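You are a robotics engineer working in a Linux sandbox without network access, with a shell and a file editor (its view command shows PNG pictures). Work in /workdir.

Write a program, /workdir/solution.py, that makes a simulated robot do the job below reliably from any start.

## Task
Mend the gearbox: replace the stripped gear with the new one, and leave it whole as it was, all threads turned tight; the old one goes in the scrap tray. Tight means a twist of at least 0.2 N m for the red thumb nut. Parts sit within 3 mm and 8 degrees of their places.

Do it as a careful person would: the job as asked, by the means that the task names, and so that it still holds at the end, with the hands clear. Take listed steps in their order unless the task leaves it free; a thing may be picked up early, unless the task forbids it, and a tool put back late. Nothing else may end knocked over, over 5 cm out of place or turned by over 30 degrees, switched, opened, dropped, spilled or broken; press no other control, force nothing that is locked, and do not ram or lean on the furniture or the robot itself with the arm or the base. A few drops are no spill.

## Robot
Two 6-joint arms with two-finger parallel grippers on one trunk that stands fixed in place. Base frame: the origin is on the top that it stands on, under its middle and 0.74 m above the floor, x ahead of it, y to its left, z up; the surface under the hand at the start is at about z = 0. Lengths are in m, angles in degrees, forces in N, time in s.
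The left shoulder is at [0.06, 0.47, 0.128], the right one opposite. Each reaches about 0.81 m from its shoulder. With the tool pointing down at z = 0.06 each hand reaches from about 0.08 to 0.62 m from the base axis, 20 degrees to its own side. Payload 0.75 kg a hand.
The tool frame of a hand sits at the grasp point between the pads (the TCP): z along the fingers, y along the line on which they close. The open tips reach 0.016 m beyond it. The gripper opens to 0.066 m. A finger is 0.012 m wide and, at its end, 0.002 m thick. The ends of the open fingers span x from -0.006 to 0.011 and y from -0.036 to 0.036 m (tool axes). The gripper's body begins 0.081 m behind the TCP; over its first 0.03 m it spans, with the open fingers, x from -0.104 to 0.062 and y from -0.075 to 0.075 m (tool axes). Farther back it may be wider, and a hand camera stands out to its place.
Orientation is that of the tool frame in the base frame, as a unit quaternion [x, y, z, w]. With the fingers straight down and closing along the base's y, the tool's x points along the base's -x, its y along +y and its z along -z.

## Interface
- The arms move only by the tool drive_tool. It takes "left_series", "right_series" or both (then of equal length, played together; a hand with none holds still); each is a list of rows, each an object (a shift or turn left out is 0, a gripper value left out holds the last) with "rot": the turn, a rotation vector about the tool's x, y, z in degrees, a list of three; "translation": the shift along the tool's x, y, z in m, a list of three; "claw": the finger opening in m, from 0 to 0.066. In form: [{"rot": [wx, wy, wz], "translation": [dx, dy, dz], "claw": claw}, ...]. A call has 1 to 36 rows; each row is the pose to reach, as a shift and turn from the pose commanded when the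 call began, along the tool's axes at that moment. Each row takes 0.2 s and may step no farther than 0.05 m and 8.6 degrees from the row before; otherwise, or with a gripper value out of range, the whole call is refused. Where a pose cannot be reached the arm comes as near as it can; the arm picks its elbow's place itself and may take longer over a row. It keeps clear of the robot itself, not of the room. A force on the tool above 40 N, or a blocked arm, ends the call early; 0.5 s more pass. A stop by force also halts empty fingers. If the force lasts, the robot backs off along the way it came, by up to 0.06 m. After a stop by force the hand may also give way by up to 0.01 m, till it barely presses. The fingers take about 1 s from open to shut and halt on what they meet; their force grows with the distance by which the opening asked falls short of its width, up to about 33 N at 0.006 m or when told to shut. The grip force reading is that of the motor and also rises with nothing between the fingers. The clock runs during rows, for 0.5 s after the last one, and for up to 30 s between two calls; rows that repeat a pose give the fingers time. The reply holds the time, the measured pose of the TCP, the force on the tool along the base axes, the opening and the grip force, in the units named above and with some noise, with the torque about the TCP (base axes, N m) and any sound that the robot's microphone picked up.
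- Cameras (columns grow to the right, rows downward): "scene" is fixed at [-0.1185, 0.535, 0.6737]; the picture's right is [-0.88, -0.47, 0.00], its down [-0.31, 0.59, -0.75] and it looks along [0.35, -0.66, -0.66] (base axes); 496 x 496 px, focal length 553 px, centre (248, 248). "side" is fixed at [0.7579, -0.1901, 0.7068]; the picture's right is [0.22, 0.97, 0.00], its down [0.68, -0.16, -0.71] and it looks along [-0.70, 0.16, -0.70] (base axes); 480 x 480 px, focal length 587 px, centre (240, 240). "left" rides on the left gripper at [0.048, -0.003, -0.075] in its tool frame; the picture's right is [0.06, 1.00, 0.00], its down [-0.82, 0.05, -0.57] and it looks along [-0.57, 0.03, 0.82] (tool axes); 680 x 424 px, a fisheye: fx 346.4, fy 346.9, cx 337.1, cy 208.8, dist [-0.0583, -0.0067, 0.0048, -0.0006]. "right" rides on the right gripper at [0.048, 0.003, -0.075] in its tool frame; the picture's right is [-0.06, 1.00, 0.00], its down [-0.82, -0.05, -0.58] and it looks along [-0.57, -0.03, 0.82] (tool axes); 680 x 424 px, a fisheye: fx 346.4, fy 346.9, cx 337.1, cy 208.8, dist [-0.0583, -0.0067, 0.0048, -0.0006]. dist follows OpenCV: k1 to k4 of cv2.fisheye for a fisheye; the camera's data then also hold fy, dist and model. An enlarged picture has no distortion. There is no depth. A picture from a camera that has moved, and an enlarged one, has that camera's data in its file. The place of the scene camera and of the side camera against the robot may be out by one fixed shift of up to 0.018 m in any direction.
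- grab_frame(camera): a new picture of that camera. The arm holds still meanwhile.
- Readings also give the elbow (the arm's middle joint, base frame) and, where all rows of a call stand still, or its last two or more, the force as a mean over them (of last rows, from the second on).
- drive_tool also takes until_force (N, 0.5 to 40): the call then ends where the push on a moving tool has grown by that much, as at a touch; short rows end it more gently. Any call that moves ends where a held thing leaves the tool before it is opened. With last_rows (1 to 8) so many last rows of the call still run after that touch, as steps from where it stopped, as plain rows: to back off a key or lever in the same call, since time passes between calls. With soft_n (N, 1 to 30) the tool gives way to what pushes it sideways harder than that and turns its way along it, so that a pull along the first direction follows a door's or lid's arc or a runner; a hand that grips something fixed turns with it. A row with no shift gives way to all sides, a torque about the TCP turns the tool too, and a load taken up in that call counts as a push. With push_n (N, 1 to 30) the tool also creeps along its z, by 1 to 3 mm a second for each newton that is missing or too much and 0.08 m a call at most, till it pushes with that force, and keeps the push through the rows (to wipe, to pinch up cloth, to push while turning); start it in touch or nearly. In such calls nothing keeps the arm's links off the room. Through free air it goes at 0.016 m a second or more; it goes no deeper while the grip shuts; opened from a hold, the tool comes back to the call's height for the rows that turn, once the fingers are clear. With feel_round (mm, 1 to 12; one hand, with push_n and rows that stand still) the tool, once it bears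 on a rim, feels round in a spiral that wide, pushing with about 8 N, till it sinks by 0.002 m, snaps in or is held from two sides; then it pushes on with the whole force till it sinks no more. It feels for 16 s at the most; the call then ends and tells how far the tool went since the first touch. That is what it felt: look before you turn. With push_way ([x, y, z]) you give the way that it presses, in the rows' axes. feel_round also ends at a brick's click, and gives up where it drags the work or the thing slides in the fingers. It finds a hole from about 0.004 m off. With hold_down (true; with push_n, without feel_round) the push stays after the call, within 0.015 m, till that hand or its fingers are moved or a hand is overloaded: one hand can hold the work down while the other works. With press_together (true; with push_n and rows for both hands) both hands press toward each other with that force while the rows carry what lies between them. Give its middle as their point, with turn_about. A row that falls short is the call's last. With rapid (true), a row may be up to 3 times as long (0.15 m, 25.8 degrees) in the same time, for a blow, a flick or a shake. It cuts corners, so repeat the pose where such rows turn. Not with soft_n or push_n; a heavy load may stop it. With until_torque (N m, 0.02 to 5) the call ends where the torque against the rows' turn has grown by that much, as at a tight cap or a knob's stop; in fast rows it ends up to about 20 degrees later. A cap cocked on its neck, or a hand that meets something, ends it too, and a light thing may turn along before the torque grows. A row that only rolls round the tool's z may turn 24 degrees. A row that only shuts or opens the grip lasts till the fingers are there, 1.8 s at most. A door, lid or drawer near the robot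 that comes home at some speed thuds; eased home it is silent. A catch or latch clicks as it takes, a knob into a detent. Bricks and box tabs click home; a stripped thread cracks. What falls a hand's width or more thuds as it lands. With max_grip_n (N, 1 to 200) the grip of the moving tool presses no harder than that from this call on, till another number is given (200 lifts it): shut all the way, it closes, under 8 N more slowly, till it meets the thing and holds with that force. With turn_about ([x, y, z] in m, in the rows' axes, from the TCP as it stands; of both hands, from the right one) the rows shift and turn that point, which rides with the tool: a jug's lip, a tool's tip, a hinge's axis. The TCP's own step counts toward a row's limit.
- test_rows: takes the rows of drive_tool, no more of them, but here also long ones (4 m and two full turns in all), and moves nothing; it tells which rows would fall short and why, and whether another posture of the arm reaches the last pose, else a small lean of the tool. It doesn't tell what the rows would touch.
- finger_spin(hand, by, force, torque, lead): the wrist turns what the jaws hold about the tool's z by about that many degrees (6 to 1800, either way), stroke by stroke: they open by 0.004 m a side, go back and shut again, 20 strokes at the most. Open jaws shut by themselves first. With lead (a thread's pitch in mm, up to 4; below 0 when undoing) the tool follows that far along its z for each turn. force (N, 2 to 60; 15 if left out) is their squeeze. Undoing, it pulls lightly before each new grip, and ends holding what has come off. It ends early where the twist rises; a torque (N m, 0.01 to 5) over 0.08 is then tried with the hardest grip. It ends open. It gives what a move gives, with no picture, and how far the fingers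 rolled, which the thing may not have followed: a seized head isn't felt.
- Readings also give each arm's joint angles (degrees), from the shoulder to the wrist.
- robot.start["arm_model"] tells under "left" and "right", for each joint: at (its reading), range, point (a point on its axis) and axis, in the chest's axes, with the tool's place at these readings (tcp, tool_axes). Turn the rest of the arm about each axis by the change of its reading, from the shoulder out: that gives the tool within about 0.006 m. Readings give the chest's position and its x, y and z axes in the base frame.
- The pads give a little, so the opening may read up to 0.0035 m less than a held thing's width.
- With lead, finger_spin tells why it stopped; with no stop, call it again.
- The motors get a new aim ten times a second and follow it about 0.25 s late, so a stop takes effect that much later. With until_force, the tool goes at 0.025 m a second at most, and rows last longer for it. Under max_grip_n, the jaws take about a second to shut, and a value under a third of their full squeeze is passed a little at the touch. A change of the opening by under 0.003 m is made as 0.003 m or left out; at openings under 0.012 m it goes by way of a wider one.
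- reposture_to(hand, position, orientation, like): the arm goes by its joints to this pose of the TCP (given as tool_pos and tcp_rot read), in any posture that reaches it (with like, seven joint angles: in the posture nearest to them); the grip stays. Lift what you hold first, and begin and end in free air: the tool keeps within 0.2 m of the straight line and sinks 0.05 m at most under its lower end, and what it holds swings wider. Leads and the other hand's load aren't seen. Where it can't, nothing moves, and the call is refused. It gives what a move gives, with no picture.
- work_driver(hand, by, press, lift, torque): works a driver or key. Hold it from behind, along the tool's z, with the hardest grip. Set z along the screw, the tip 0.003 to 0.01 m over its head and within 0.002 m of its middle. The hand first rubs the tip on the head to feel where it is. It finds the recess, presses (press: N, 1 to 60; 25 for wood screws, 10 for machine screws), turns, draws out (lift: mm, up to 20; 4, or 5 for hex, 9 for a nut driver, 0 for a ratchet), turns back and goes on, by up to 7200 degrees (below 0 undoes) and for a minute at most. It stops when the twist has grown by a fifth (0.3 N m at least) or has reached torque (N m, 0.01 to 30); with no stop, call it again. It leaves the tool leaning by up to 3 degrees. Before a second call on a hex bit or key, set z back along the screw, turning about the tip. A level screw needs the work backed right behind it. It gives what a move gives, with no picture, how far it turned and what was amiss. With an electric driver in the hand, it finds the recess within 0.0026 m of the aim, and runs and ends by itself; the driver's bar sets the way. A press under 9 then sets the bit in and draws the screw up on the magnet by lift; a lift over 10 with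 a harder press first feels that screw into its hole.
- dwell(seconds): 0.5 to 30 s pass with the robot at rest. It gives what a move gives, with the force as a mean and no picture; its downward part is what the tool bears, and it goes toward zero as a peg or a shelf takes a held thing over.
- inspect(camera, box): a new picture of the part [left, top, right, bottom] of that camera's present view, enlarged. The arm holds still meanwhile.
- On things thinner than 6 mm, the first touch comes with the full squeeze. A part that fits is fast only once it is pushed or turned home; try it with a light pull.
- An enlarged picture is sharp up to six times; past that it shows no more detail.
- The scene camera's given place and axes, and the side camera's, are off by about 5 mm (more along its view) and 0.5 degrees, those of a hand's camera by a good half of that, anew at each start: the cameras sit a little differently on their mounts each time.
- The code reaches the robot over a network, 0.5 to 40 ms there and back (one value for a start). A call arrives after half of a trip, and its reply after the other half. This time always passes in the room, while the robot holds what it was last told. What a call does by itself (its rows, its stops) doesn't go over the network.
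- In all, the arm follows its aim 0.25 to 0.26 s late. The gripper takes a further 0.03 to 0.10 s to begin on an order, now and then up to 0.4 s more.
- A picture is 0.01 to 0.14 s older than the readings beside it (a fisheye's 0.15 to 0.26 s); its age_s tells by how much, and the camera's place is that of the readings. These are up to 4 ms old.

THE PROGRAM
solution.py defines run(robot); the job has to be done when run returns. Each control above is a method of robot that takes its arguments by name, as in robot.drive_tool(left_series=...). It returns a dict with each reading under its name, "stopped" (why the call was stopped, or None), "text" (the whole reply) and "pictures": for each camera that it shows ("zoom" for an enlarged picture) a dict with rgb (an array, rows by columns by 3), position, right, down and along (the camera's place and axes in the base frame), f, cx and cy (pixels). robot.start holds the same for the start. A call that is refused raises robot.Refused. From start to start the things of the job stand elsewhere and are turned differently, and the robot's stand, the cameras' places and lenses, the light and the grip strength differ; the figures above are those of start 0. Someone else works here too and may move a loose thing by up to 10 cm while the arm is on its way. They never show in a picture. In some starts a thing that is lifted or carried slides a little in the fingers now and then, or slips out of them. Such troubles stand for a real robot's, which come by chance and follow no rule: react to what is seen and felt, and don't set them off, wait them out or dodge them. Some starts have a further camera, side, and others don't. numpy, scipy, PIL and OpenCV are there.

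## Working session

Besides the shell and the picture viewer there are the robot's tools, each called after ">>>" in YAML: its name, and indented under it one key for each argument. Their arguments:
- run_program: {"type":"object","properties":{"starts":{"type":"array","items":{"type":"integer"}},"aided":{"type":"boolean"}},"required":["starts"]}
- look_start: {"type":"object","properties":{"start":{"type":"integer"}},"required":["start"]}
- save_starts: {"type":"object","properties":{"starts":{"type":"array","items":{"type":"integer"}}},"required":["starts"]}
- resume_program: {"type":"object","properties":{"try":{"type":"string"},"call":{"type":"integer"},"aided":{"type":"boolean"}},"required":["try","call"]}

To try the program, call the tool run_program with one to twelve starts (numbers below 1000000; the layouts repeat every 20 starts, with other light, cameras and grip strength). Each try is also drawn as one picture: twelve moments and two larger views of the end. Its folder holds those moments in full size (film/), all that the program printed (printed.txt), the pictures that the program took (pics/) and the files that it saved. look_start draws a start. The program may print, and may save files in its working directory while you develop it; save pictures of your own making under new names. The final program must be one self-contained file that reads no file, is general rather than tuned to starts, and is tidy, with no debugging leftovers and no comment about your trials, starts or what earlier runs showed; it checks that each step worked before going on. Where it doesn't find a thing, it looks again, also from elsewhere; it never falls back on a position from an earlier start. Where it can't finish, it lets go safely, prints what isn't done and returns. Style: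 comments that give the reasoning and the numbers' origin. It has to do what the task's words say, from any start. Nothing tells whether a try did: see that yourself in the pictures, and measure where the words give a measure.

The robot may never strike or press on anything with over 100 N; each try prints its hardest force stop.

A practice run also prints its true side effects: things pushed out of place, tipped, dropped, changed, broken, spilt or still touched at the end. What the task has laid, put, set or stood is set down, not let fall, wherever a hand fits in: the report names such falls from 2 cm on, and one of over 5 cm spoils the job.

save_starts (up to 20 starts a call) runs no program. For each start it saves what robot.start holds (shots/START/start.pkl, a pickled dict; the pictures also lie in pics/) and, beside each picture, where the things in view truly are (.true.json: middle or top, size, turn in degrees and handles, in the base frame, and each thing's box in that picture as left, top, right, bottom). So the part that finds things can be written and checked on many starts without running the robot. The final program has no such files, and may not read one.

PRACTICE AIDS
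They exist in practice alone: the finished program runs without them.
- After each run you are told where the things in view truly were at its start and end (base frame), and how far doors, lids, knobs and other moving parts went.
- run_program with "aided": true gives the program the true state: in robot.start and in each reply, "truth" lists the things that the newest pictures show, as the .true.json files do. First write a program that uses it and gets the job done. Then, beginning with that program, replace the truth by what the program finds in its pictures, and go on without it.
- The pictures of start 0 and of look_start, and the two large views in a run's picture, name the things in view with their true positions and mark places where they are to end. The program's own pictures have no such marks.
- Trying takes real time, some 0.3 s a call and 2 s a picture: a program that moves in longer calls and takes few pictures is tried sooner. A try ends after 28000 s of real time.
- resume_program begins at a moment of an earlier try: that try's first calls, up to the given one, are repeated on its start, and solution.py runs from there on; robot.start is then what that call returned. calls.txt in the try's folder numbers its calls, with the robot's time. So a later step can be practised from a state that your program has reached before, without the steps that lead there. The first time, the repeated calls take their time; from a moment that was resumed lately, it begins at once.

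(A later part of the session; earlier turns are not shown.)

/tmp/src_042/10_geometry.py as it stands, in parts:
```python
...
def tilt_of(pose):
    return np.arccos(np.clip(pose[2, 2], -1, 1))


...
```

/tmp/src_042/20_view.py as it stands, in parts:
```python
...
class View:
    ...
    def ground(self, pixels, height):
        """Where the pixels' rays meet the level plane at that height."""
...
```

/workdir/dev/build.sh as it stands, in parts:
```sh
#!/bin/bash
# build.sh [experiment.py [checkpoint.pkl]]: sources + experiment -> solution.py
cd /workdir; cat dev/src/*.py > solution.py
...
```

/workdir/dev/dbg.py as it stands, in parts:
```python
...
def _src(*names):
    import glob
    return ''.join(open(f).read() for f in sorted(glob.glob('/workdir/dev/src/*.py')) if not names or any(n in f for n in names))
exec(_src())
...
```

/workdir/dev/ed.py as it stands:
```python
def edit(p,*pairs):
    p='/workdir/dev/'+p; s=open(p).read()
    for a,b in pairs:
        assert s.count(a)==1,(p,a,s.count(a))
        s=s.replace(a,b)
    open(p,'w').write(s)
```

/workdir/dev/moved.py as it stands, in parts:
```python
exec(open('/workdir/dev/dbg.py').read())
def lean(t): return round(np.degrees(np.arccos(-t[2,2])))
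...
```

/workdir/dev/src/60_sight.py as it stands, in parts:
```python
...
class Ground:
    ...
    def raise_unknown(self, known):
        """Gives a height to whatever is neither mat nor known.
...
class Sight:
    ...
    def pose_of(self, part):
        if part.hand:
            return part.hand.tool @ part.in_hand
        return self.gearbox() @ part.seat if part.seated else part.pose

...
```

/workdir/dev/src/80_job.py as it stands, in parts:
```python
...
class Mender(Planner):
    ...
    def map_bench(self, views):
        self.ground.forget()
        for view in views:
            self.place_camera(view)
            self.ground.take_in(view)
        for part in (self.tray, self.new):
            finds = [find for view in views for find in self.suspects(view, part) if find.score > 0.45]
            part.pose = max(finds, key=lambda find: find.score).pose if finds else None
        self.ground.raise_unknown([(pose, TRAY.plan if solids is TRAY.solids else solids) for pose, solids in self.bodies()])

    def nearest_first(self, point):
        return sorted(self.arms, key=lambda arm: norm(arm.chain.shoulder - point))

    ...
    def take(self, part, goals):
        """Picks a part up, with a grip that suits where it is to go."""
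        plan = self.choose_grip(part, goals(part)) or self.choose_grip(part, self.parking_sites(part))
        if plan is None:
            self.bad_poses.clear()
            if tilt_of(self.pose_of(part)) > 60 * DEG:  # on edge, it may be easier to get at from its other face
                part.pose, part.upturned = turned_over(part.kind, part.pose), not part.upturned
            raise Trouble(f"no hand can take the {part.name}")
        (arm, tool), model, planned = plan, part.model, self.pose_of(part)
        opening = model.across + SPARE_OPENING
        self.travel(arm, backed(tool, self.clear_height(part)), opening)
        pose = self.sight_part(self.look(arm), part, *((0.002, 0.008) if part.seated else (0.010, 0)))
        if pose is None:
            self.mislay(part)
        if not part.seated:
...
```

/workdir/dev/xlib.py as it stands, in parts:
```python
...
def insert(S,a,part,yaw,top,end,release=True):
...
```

View /tmp/m.png

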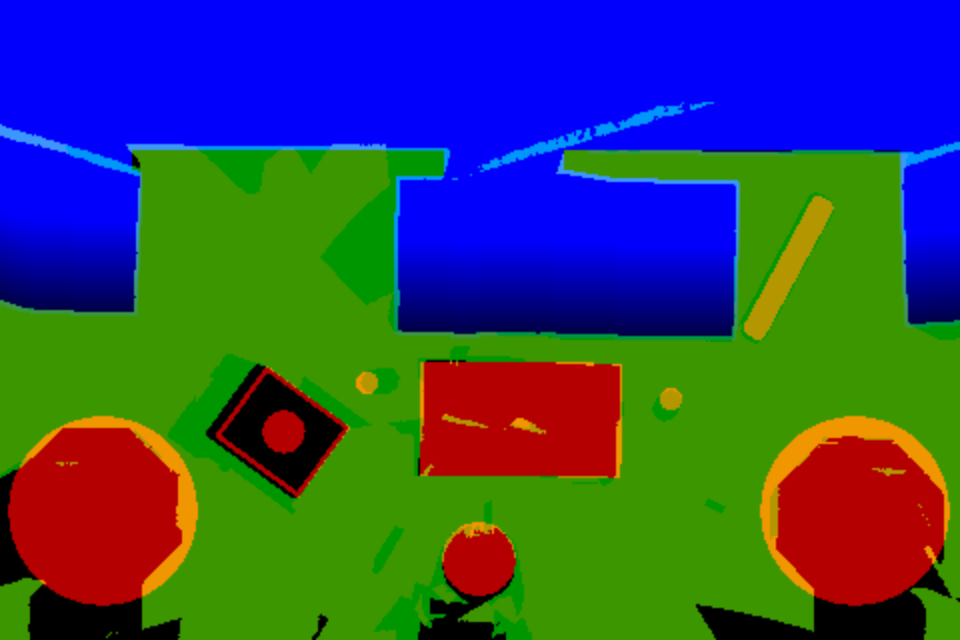

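```bash
cd /workdir/dev; export OMP_NUM_THREADS=1 OPENBLAS_NUM_THREADS=1; cat > /tmp/e.py <<'EOF'
import sys; sys.path.insert(0,'/workdir/dev')
from ed import edit
edit('src/80_job.py',
("""            part.pose = max(finds, key=lambda find: find.score).pose if finds else None
        self.ground.raise_unknown(""","""            part.pose = max(finds, key=lambda find: find.score).pose if finds else None
        self.map_heights()

    def map_heights(self):
        self.ground.raise_unknown("""),
("""            self.bad_poses.clear()
            if tilt_of(self.pose_of(part)) > 60""","""            self.bad_poses.clear()
            self.map_heights()  # later pictures may have shown free mat that was hidden at first
            if tilt_of(self.pose_of(part)) > 60"""))
EOF
python3 /tmp/e.py; cd /workdir; (head -10 /tmp/l20 | timeout 560 xargs python3 dev/moved.py > /tmp/mv1.txt 2>&1 &); tail -10 /tmp/l20 | timeout 560 xargs python3 dev/moved.py > /tmp/mv2.txt 2>&1; sleep 5; cat /tmp/mv1.txt /tmp/mv2.txt
```

```text
start20 scr(23,20)o.ooo... new(27,-28).......o mid(20,-32)oo.oo... out(28,-38)oooo..oo bri(16,-10)..oX.Xo. fir(34,24)oooo..oo sec(20,-24)o..ooooo
start41 scr(9,27)o....o.. new(8,-12)....pppo mid(38,40)oo.o...o out(38,30)ooo...oo bri(30,30)ooo..... fir(22,28)ooo....o sec(20,-14)....oooo
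start42 scr(21,21)ooooo... new(31,-24).......o mid(40,-38)oo....oo out(30,-42)oo...ooo bri(24,-32)o...o..o fir(28,12).o..o..o sec(20,-24)o..ooooo
start43 scr(27,25)..o..... new(25,-15)o......o mid(14,22)..oooo.. out(22,-24)oo.ooooo bri(38,38)o.oo.... fir(16,14)..ooooo. sec(18,-12)o.oooooo
start24 scr(32,21)..o..... new(29,-18)o....ooo mid(20,0)...ooo.. out(20,-16)o..ooooo bri(20,24)..o.oo.. fir(20,8).oooooo. sec(20,-8)..oooooo
start25 scr(26,24).oo.o... new(29,-24)........ mid(30,-42)oo...ooo out(38,-28)o.....oo bri(24,-32)o...o..o fir(20,12)o..ooo.. sec(20,-24)o..ooooo
start26 scr(21,29).....o.. new(25,-25)....oooo mid(42,30)ooo...oo out(30,-18).....oo. bri(34,28)ooo..... fir(28,18)oo..o... sec(20,-20)o..ooooo
start47 scr(13,15)..ooo... new(8,-31)...oo... mid(12,-24)...ooo.. out(24,-30)....o... bri(30,-42)o..o.... fir(24,24)oooo..oo sec(20,-24)....oooo
start30 scr(31,22)ooooo... new(39,-21)......oo mid(20,-22)....ooo. out(30,-24)o...oooo bri(20,-4)...ooo.. fir(26,10)o..oooo. sec(24,-14)..oooooo
start51 scr(9,23).o..oo.. new(18,-27)....o... mid(26,-24)....oo.. out(26,-40)...o..o. bri(34,-36)X....... fir(20,14).oo....o sec(26,-32)oooooooo
start52 scr(18,13).oooo... new(12,-25)....o... mid(42,-42).....oo. out(34,-42)......oo bri(22,-42)........ fir(28,24)ooooo.oo sec(20,-28)....o.o.
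start33 scr(28,20)ooooo... new(32,-24)o....oo. mid(40,-30)oo.ooooo out(22,-22)o...oooo bri(20,-8)...ooo.. fir(24,6)...oooo. sec(24,-14)..oooooo
start54 scr(16,25)oo..oo.. new(22,-27)........ mid(28,-22).....o.. out(42,-42)....oo.. bri(28,-36)o..o...o fir(22,12).o..o..o sec(14,-24)o..ooooo
start35 scr(21,33).....o.. new(32,-24)ooo.oooo mid(18,6)...ooo.. out(26,-14)o...oooo bri(34,34).oo..... fir(20,14).o.oooo. sec(20,-4)..oooooo
start36 scr(26,30)ooo..... new(13,-6)..o..oo. mid(36,20)ooo.o... out(28,-32)o...oooo bri(26,-24)....ooo. fir(20,18)o..ooo.. sec(22,-18)o..ooooo
start37 scr(23,30).o...oo. new(31,-23)o....... mid(26,-18)o......o out(38,-30)oooo.ooo bri(20,-28)o..oo.oo fir(26,18).o..o..o sec(20,-20)o..ooooo
start58 scr(27,25).ooo.... new(21,-15)...oo... mid(36,-34)oo...ooo out(36,-22)......oo bri(22,-26)...ooooo fir(20,18)...ooo.. sec(28,-20)o...oooo
start39 scr(25,14)..ooo... new(23,-30)........ mid(10,-24)..oooo.. out(30,-34)...oo... bri(30,-42)...o..oo fir(38,20)oooo..oo sec(16,-28)o..oo..o
```

```bash
cd /workdir/dev; cat > final.sh <<'EOF'
#!/bin/bash
# final.sh [out]: sources without the DEV lines -> solution.py
cd /workdir; python3 - "$1" <<'PY'
import glob,re,sys
s=''.join(open(f).read() for f in sorted(glob.glob('dev/src/*.py')))
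s=''.join(l for l in s.splitlines(True) if not l.rstrip().endswith('# DEV'))
s=re.sub(r'\n{4,}','\n\n\n',s)
open(sys.argv[1] or 'solution.py','w').write(s)
compile(s,'s','exec')
PY
EOF
chmod +x final.sh; ./final.sh /tmp/final.py; wc /tmp/final.py; awk 'length>120' /tmp/final.py | wc -l;  awk 'length>130' /tmp/final.py | wc -l; awk 'length>140' /tmp/final.py | wc -l; which black ruff pyflakes pycodestyle flake8 autopep8; head -12 /tmp/final.py; ls src; grep -n "say(\|mm(\|LOG\|\.fits\|debug" /tmp/final.py
```

```text
  2059  13369 105823 /tmp/final.py
67
19
5
from collections import namedtuple

import cv2
import numpy as np
from scipy import ndimage
from scipy.spatial.transform import Rotation

UP = np.array([0.0, 0.0, 1.0])
DEG = np.pi / 180


class Trouble(Exception):
10_geometry.py
20_view.py
30_models.py
50_arm.py
60_sight.py
70_plan.py
80_job.pywhich: no black in (/usr/local/sbin:/usr/local/bin:/usr/sbin:/usr/bin:/sbin:/bin)
which: no ruff in (/usr/local/sbin:/usr/local/bin:/usr/sbin:/usr/bin:/sbin:/bin)
which: no pyflakes in (/usr/local/sbin:/usr/local/bin:/usr/sbin:/usr/bin:/sbin:/bin)
which: no pycodestyle in (/usr/local/sbin:/usr/local/bin:/usr/sbin:/usr/bin:/sbin:/bin)
which: no flake8 in (/usr/local/sbin:/usr/local/bin:/usr/sbin:/usr/bin:/sbin:/bin)
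which: no autopep8 in (/usr/local/sbin:/usr/local/bin:/usr/sbin:/usr/bin:/sbin:/bin)
```

```bash
cd /workdir/dev; grep -n "" src/*.py | grep -v "# DEV" | awk -F: '{l=$0; sub(/^[^:]*:[^:]*:/,"",l); if (length(l)>120) print substr($1,5,2) ":" $2 ":" l}'
```

```text
20:127:    return edge_piece(a + (np.arange(n)[:, None] + 0.5) / n * (b - a), (b - a) / norm(b - a), np.array(out, float), kind)
20:219:    return (change / (change + 0.3 * light(inside + outside)) * shown).sum(1) / (shown.sum(1) + 0.15 * len(edges.points))
30:68:FIXTURE = [block(-0.044, 0.099, -0.126, 0.126, 0.0, 0.008), block(-0.044, 0.042, -0.126, 0.126, 0.0, 0.014)]  # plate; blocks and bolts
30:121:        foot = self.rim.only((norm(sight[..., :2]) > rim).all(0) & (np.sum((eye - probe) * self.rim.out, 1) > 0.1 * eye[2]))
30:195:BODY_POINTS = np.vstack([lattice(*[np.linspace(a, b, 2 + int((b - a) / d)) for (a, b), d in zip(box, (0.014, 0.014, 0.05))])
30:198:FINGER_SKIN = np.vstack([skin([block(*[np.interp(-z, -FINGER_SECTIONS[:, 0], c) for c in FINGER_SECTIONS.T[1:]], z, z)], 0.005)[::2]
30:218:    blade = [TIP_FRONT, TIP_BACK, OUTER_EDGE[0], (0.0165, 0.019, -0.024), (-0.0175, 0.0044, -0.030), (-0.0285, 0.0075, -0.060)]
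50:70:        """Whether the arm works well at these angles. Only a hand that points sideways needs more `roll` of the forearm."""
50:92:        self.mount = frame(squared_up([[s * 0.060, -0.8165, -0.5743], [0.9982, s * 0.049, s * 0.0347], [0, -0.5753, 0.818]]),
50:110:        self.stopped = "was stopped by force" if reply.get("stopped") else "could not reach" if "out of reach" in reply.get("text", "") else None
50:114:        return nudged(self.chain.pose(q + self.belief.of((self.side, "joints"), x)), self.belief.of((self.side, "local"), x))
50:141:            path += list(np.linspace(path[-1], aim, 1 + int(max(1, np.ceil(norm(step[:3]) / 0.045), np.ceil(norm(step[3:]) / most))))[1:])
50:162:            self.note(self.robot.reposture_to(hand=self.side, position=pose[:3, 3].tolist(), like=np.degrees(np.insert(self.q, 2, 0)).tolist(),
50:196:                aims.append(self.q + self.sag(self.q) + lead)  # take up the slack first, so that all joints start together
60:70:    scores = np.concatenate([outline_scores(view, sparse, camera @ poses[k:k + 2000], 0.6 * step) for k in range(0, len(poses), 2000)])
60:83:    fits = [fit_edges(view, [model.edges], lambda x: [seen @ nudged(frame(), x)], np.zeros(6), np.diag(np.square(spread)),
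60:84:                      reaches, gap(inverse(guess) @ start, frame())) for start in scan(view, model, guess, reach, rise, turn, grain)[:tries]]
60:99:        turns = [facing @ rotation(tilt) for tilt in DEG * lattice(span(60, 12), span(60, 12), [0]) if norm(tilt) < 64 * DEG]
60:103:    return max((refine(view, model, pose, spread, 0.002, 0.004, turn) for pose, _ in sorted(finds, key=merit)[-6:]), key=merit)
60:114:    """For the bridge's +y end and its other one: 1 where the picture shows the white label, -1 where it shows blue, else 0."""
60:133:        self.points = np.c_[self.corner + self.CELL * lattice(*map(np.arange, self.shape)), np.zeros(np.prod(self.shape))]
60:141:        return tuple(np.moveaxis(np.clip((points[..., :2] - self.corner) / self.CELL + 0.5, 0, np.add(self.shape, -1)).astype(int), -1, 0))
60:163:        return (self.covered([(pose, model.plan)], 0.004) & shown & ~is_mat(colours)).sum() < 25  # cells; a nut covers 100
60:184:        field = (shown * (colour(colours, np.median(light(colours[mat])) if mat.any() else 100) - 0.5)).astype(np.float32)
60:197:        return sorted(((best.flat[k], flat(*self.points[k, :2], 0, turns.flat[k])) for k in peaks), key=lambda find: -find[0])
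60:222:        self.nuts = [Part(name + " nut", NUT, is_red, flat(0, y, BRIDGE_TOP)) for name, y in zip(("first", "second"), STUD_Y)]
60:250:        loose = [(p.pose, p.model.solids) for p in self.parts if not (p.seated or p.hand or p.pose is None or p is without)]
60:261:        fit = fit_edges(view, [lambda eye: edges], lambda x: [inverse(view.arm.lens(x))], self.belief.x, self.belief.cov, (20, 8, 4, 3))
60:287:        fit = fit_edges(view, [unhidden(fixture_edges), unhidden(case_edges)], place, mean, self.belief.cov, reaches, guess)
60:293:        return any(self.accept(view, self.fit_gearbox(view, self.belief.x, None, reaches), 0.65) for reaches in (NEAR, FAR))
60:303:            for _, pose in self.ground.likeness(view, BRIDGE, lambda rgb, mat: is_blue(rgb) | is_red(rgb), BRIDGE_TOP)[:2]:
60:304:                pose, fit = refine(view, BRIDGE, raised(pose, POST_TOP), np.r_[[0.01] * 3, 0.01, 0.01, 0.1], 0.006, 0, 3 * DEG)
60:316:        pose, fit = refine(view, part.model, self.pose_of(part), np.r_[0.005, 0.005, 0.002 + rise, [0.5 * DEG] * 2, 30 * DEG],
60:323:            # A picture gives a wheel's distance to 2.5 mm but its pin's place to 0.7 mm, so it slides along the line of sight to the pin.
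60:342:            return any(hidden_by(solids, carry(inverse(at), eye), carry(inverse(at), [point]))[0] for at, solids in bodies)
60:351:                if borne and not behind(self.bodies(part), middle) and not behind(alike, view.ground(view.project(middle), 0)):
60:356:        """The find in this picture that lies on an earlier one's line of sight, which settles its height. None if there is none."""
60:361:        """Fits a part near a find, at any tilt and either way up. Gives a find with its pose as an upright part's, or None."""
60:377:        return None if fit.share < 0.55 or taken or sunk else Find(fit.share, pose, middle, unit(middle - view.pose[:3, 3]))
60:380:        """Fits a part that the other hand holds out. With both wrists bent sideways, the hands may disagree by 15 mm."""
60:391:        """Fits the held part in the fingers, where it may have slid or tipped about the closing line. Says whether it was seen."""
60:402:        # A white gear over the white case shows little of its rim. That will do to confirm its pose, but not to change it.
70:50:    """Points on the hand in the tool's frame, with the fingers at each opening, and how many slacks of room each needs."""
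70:67:        """Whether points keep their room from everything. Solids count from the bench up, so the way straight up is clear too."""
70:68:        floor = self.ground.heights[self.ground.cells(points)] + np.maximum(room - 0.005, -0.001)  # the fingers may brush the mat
70:81:        alike = [(norm(tools[..., :2, 3] - bad[:2, 3]) < 0.015) & (norm(tools[..., :3, 0] - bad[:3, 0]) < 20 * DEG) for bad in self.bad_poses]
70:85:        """The cheapest of the part's possible poses that this arm, holding it so, can come down on. Gives (cost, site)."""
70:124:        bare = ndimage.binary_closing(self.ground.ever_bare, np.ones((3, 3))) & ~self.ground.covered(self.bodies(part), 0.008)
70:141:        costs += 10 * np.maximum(0.15 - open_air[self.ground.cells(sites[:, :3, 3])], 0)  # the hand's body reaches that far out
70:163:        """Where the part goes, as it now lies in the fingers. That differs a little from the plan, hence one more margin."""
70:171:        """Where the holding hand offers an upturned part, its axis level, and the other hand's grip on it as an upright one."""
70:186:            usable = np.all([arm.chain.allows(angles, -3 * DEG, SIDEWAYS) for arm, angles in zip((giver, taker, taker), q)], 0)
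70:198:        """An arm and its poses through the longest stroke, up to half a turn counterclockwise, in which it can follow the nut."""
70:254:        level = [raised(tool, height - lowest(tool)) for tool, height in zip(map(arm.tool_at, np.linspace(*ends, len(share))), line)]
70:261:            if all(arm.chain.allows(arm.joints_for(tool), 1.5 * DEG, SIDEWAYS) and self.is_clear(carry(tool, points), slack * shares, bodies)
80:7:# The twist to reach, over the joints' friction: well above the 0.2 N m asked, and below the 0.55 at which the pads slip.
80:43:        arm.follow(np.vstack([across[1:], down[1:]]), claw=None if opening is None or abs(opening - arm.width) < 0.002 else opening)
80:58:            arm.grip(load.model.across + SPARE_OPENING)  # the fingers may have shut on its shaft, and would lift the case by that
80:131:        self.ground.raise_unknown([(pose, TRAY.plan if solids is TRAY.solids else solids) for pose, solids in self.bodies()])
80:156:        yield from filter(None, (self.look_from(arm, pose) for arm in self.nearest_first(point) for pose in self.overlook(arm)))
80:170:        if part.seat is not None and norm((self.gearbox() @ part.seat)[:2, 3] - point[:2]) < 0.08 and self.find_on_seat(part):
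80:184:        """Looks closely, from three sides, at a place where a lost part may be. Says whether it is, and notes how it lies."""
80:186:        distance, sides = (0.22, (0, 180, 30)) if kind is BRIDGE else (0.15, (0, 120, -120))  # the bridge fits only across the picture
80:471:        """Turns the hand about the stud through these poses, holding the nut or open, and checks that it stayed on it."""
80:476:            # An upright hand only rolls, which may go three times as fast. Open, it first makes good what the thread has dragged it.
80:527:            # On the bridge the twist grows by 0.011 N m a degree: 22 degrees at a time cannot overshoot, and 7.5 find the mark.
80:545:        """The job as (description, action, arguments). The gears overlap, so they come off from the top and go back from the bottom."""
```

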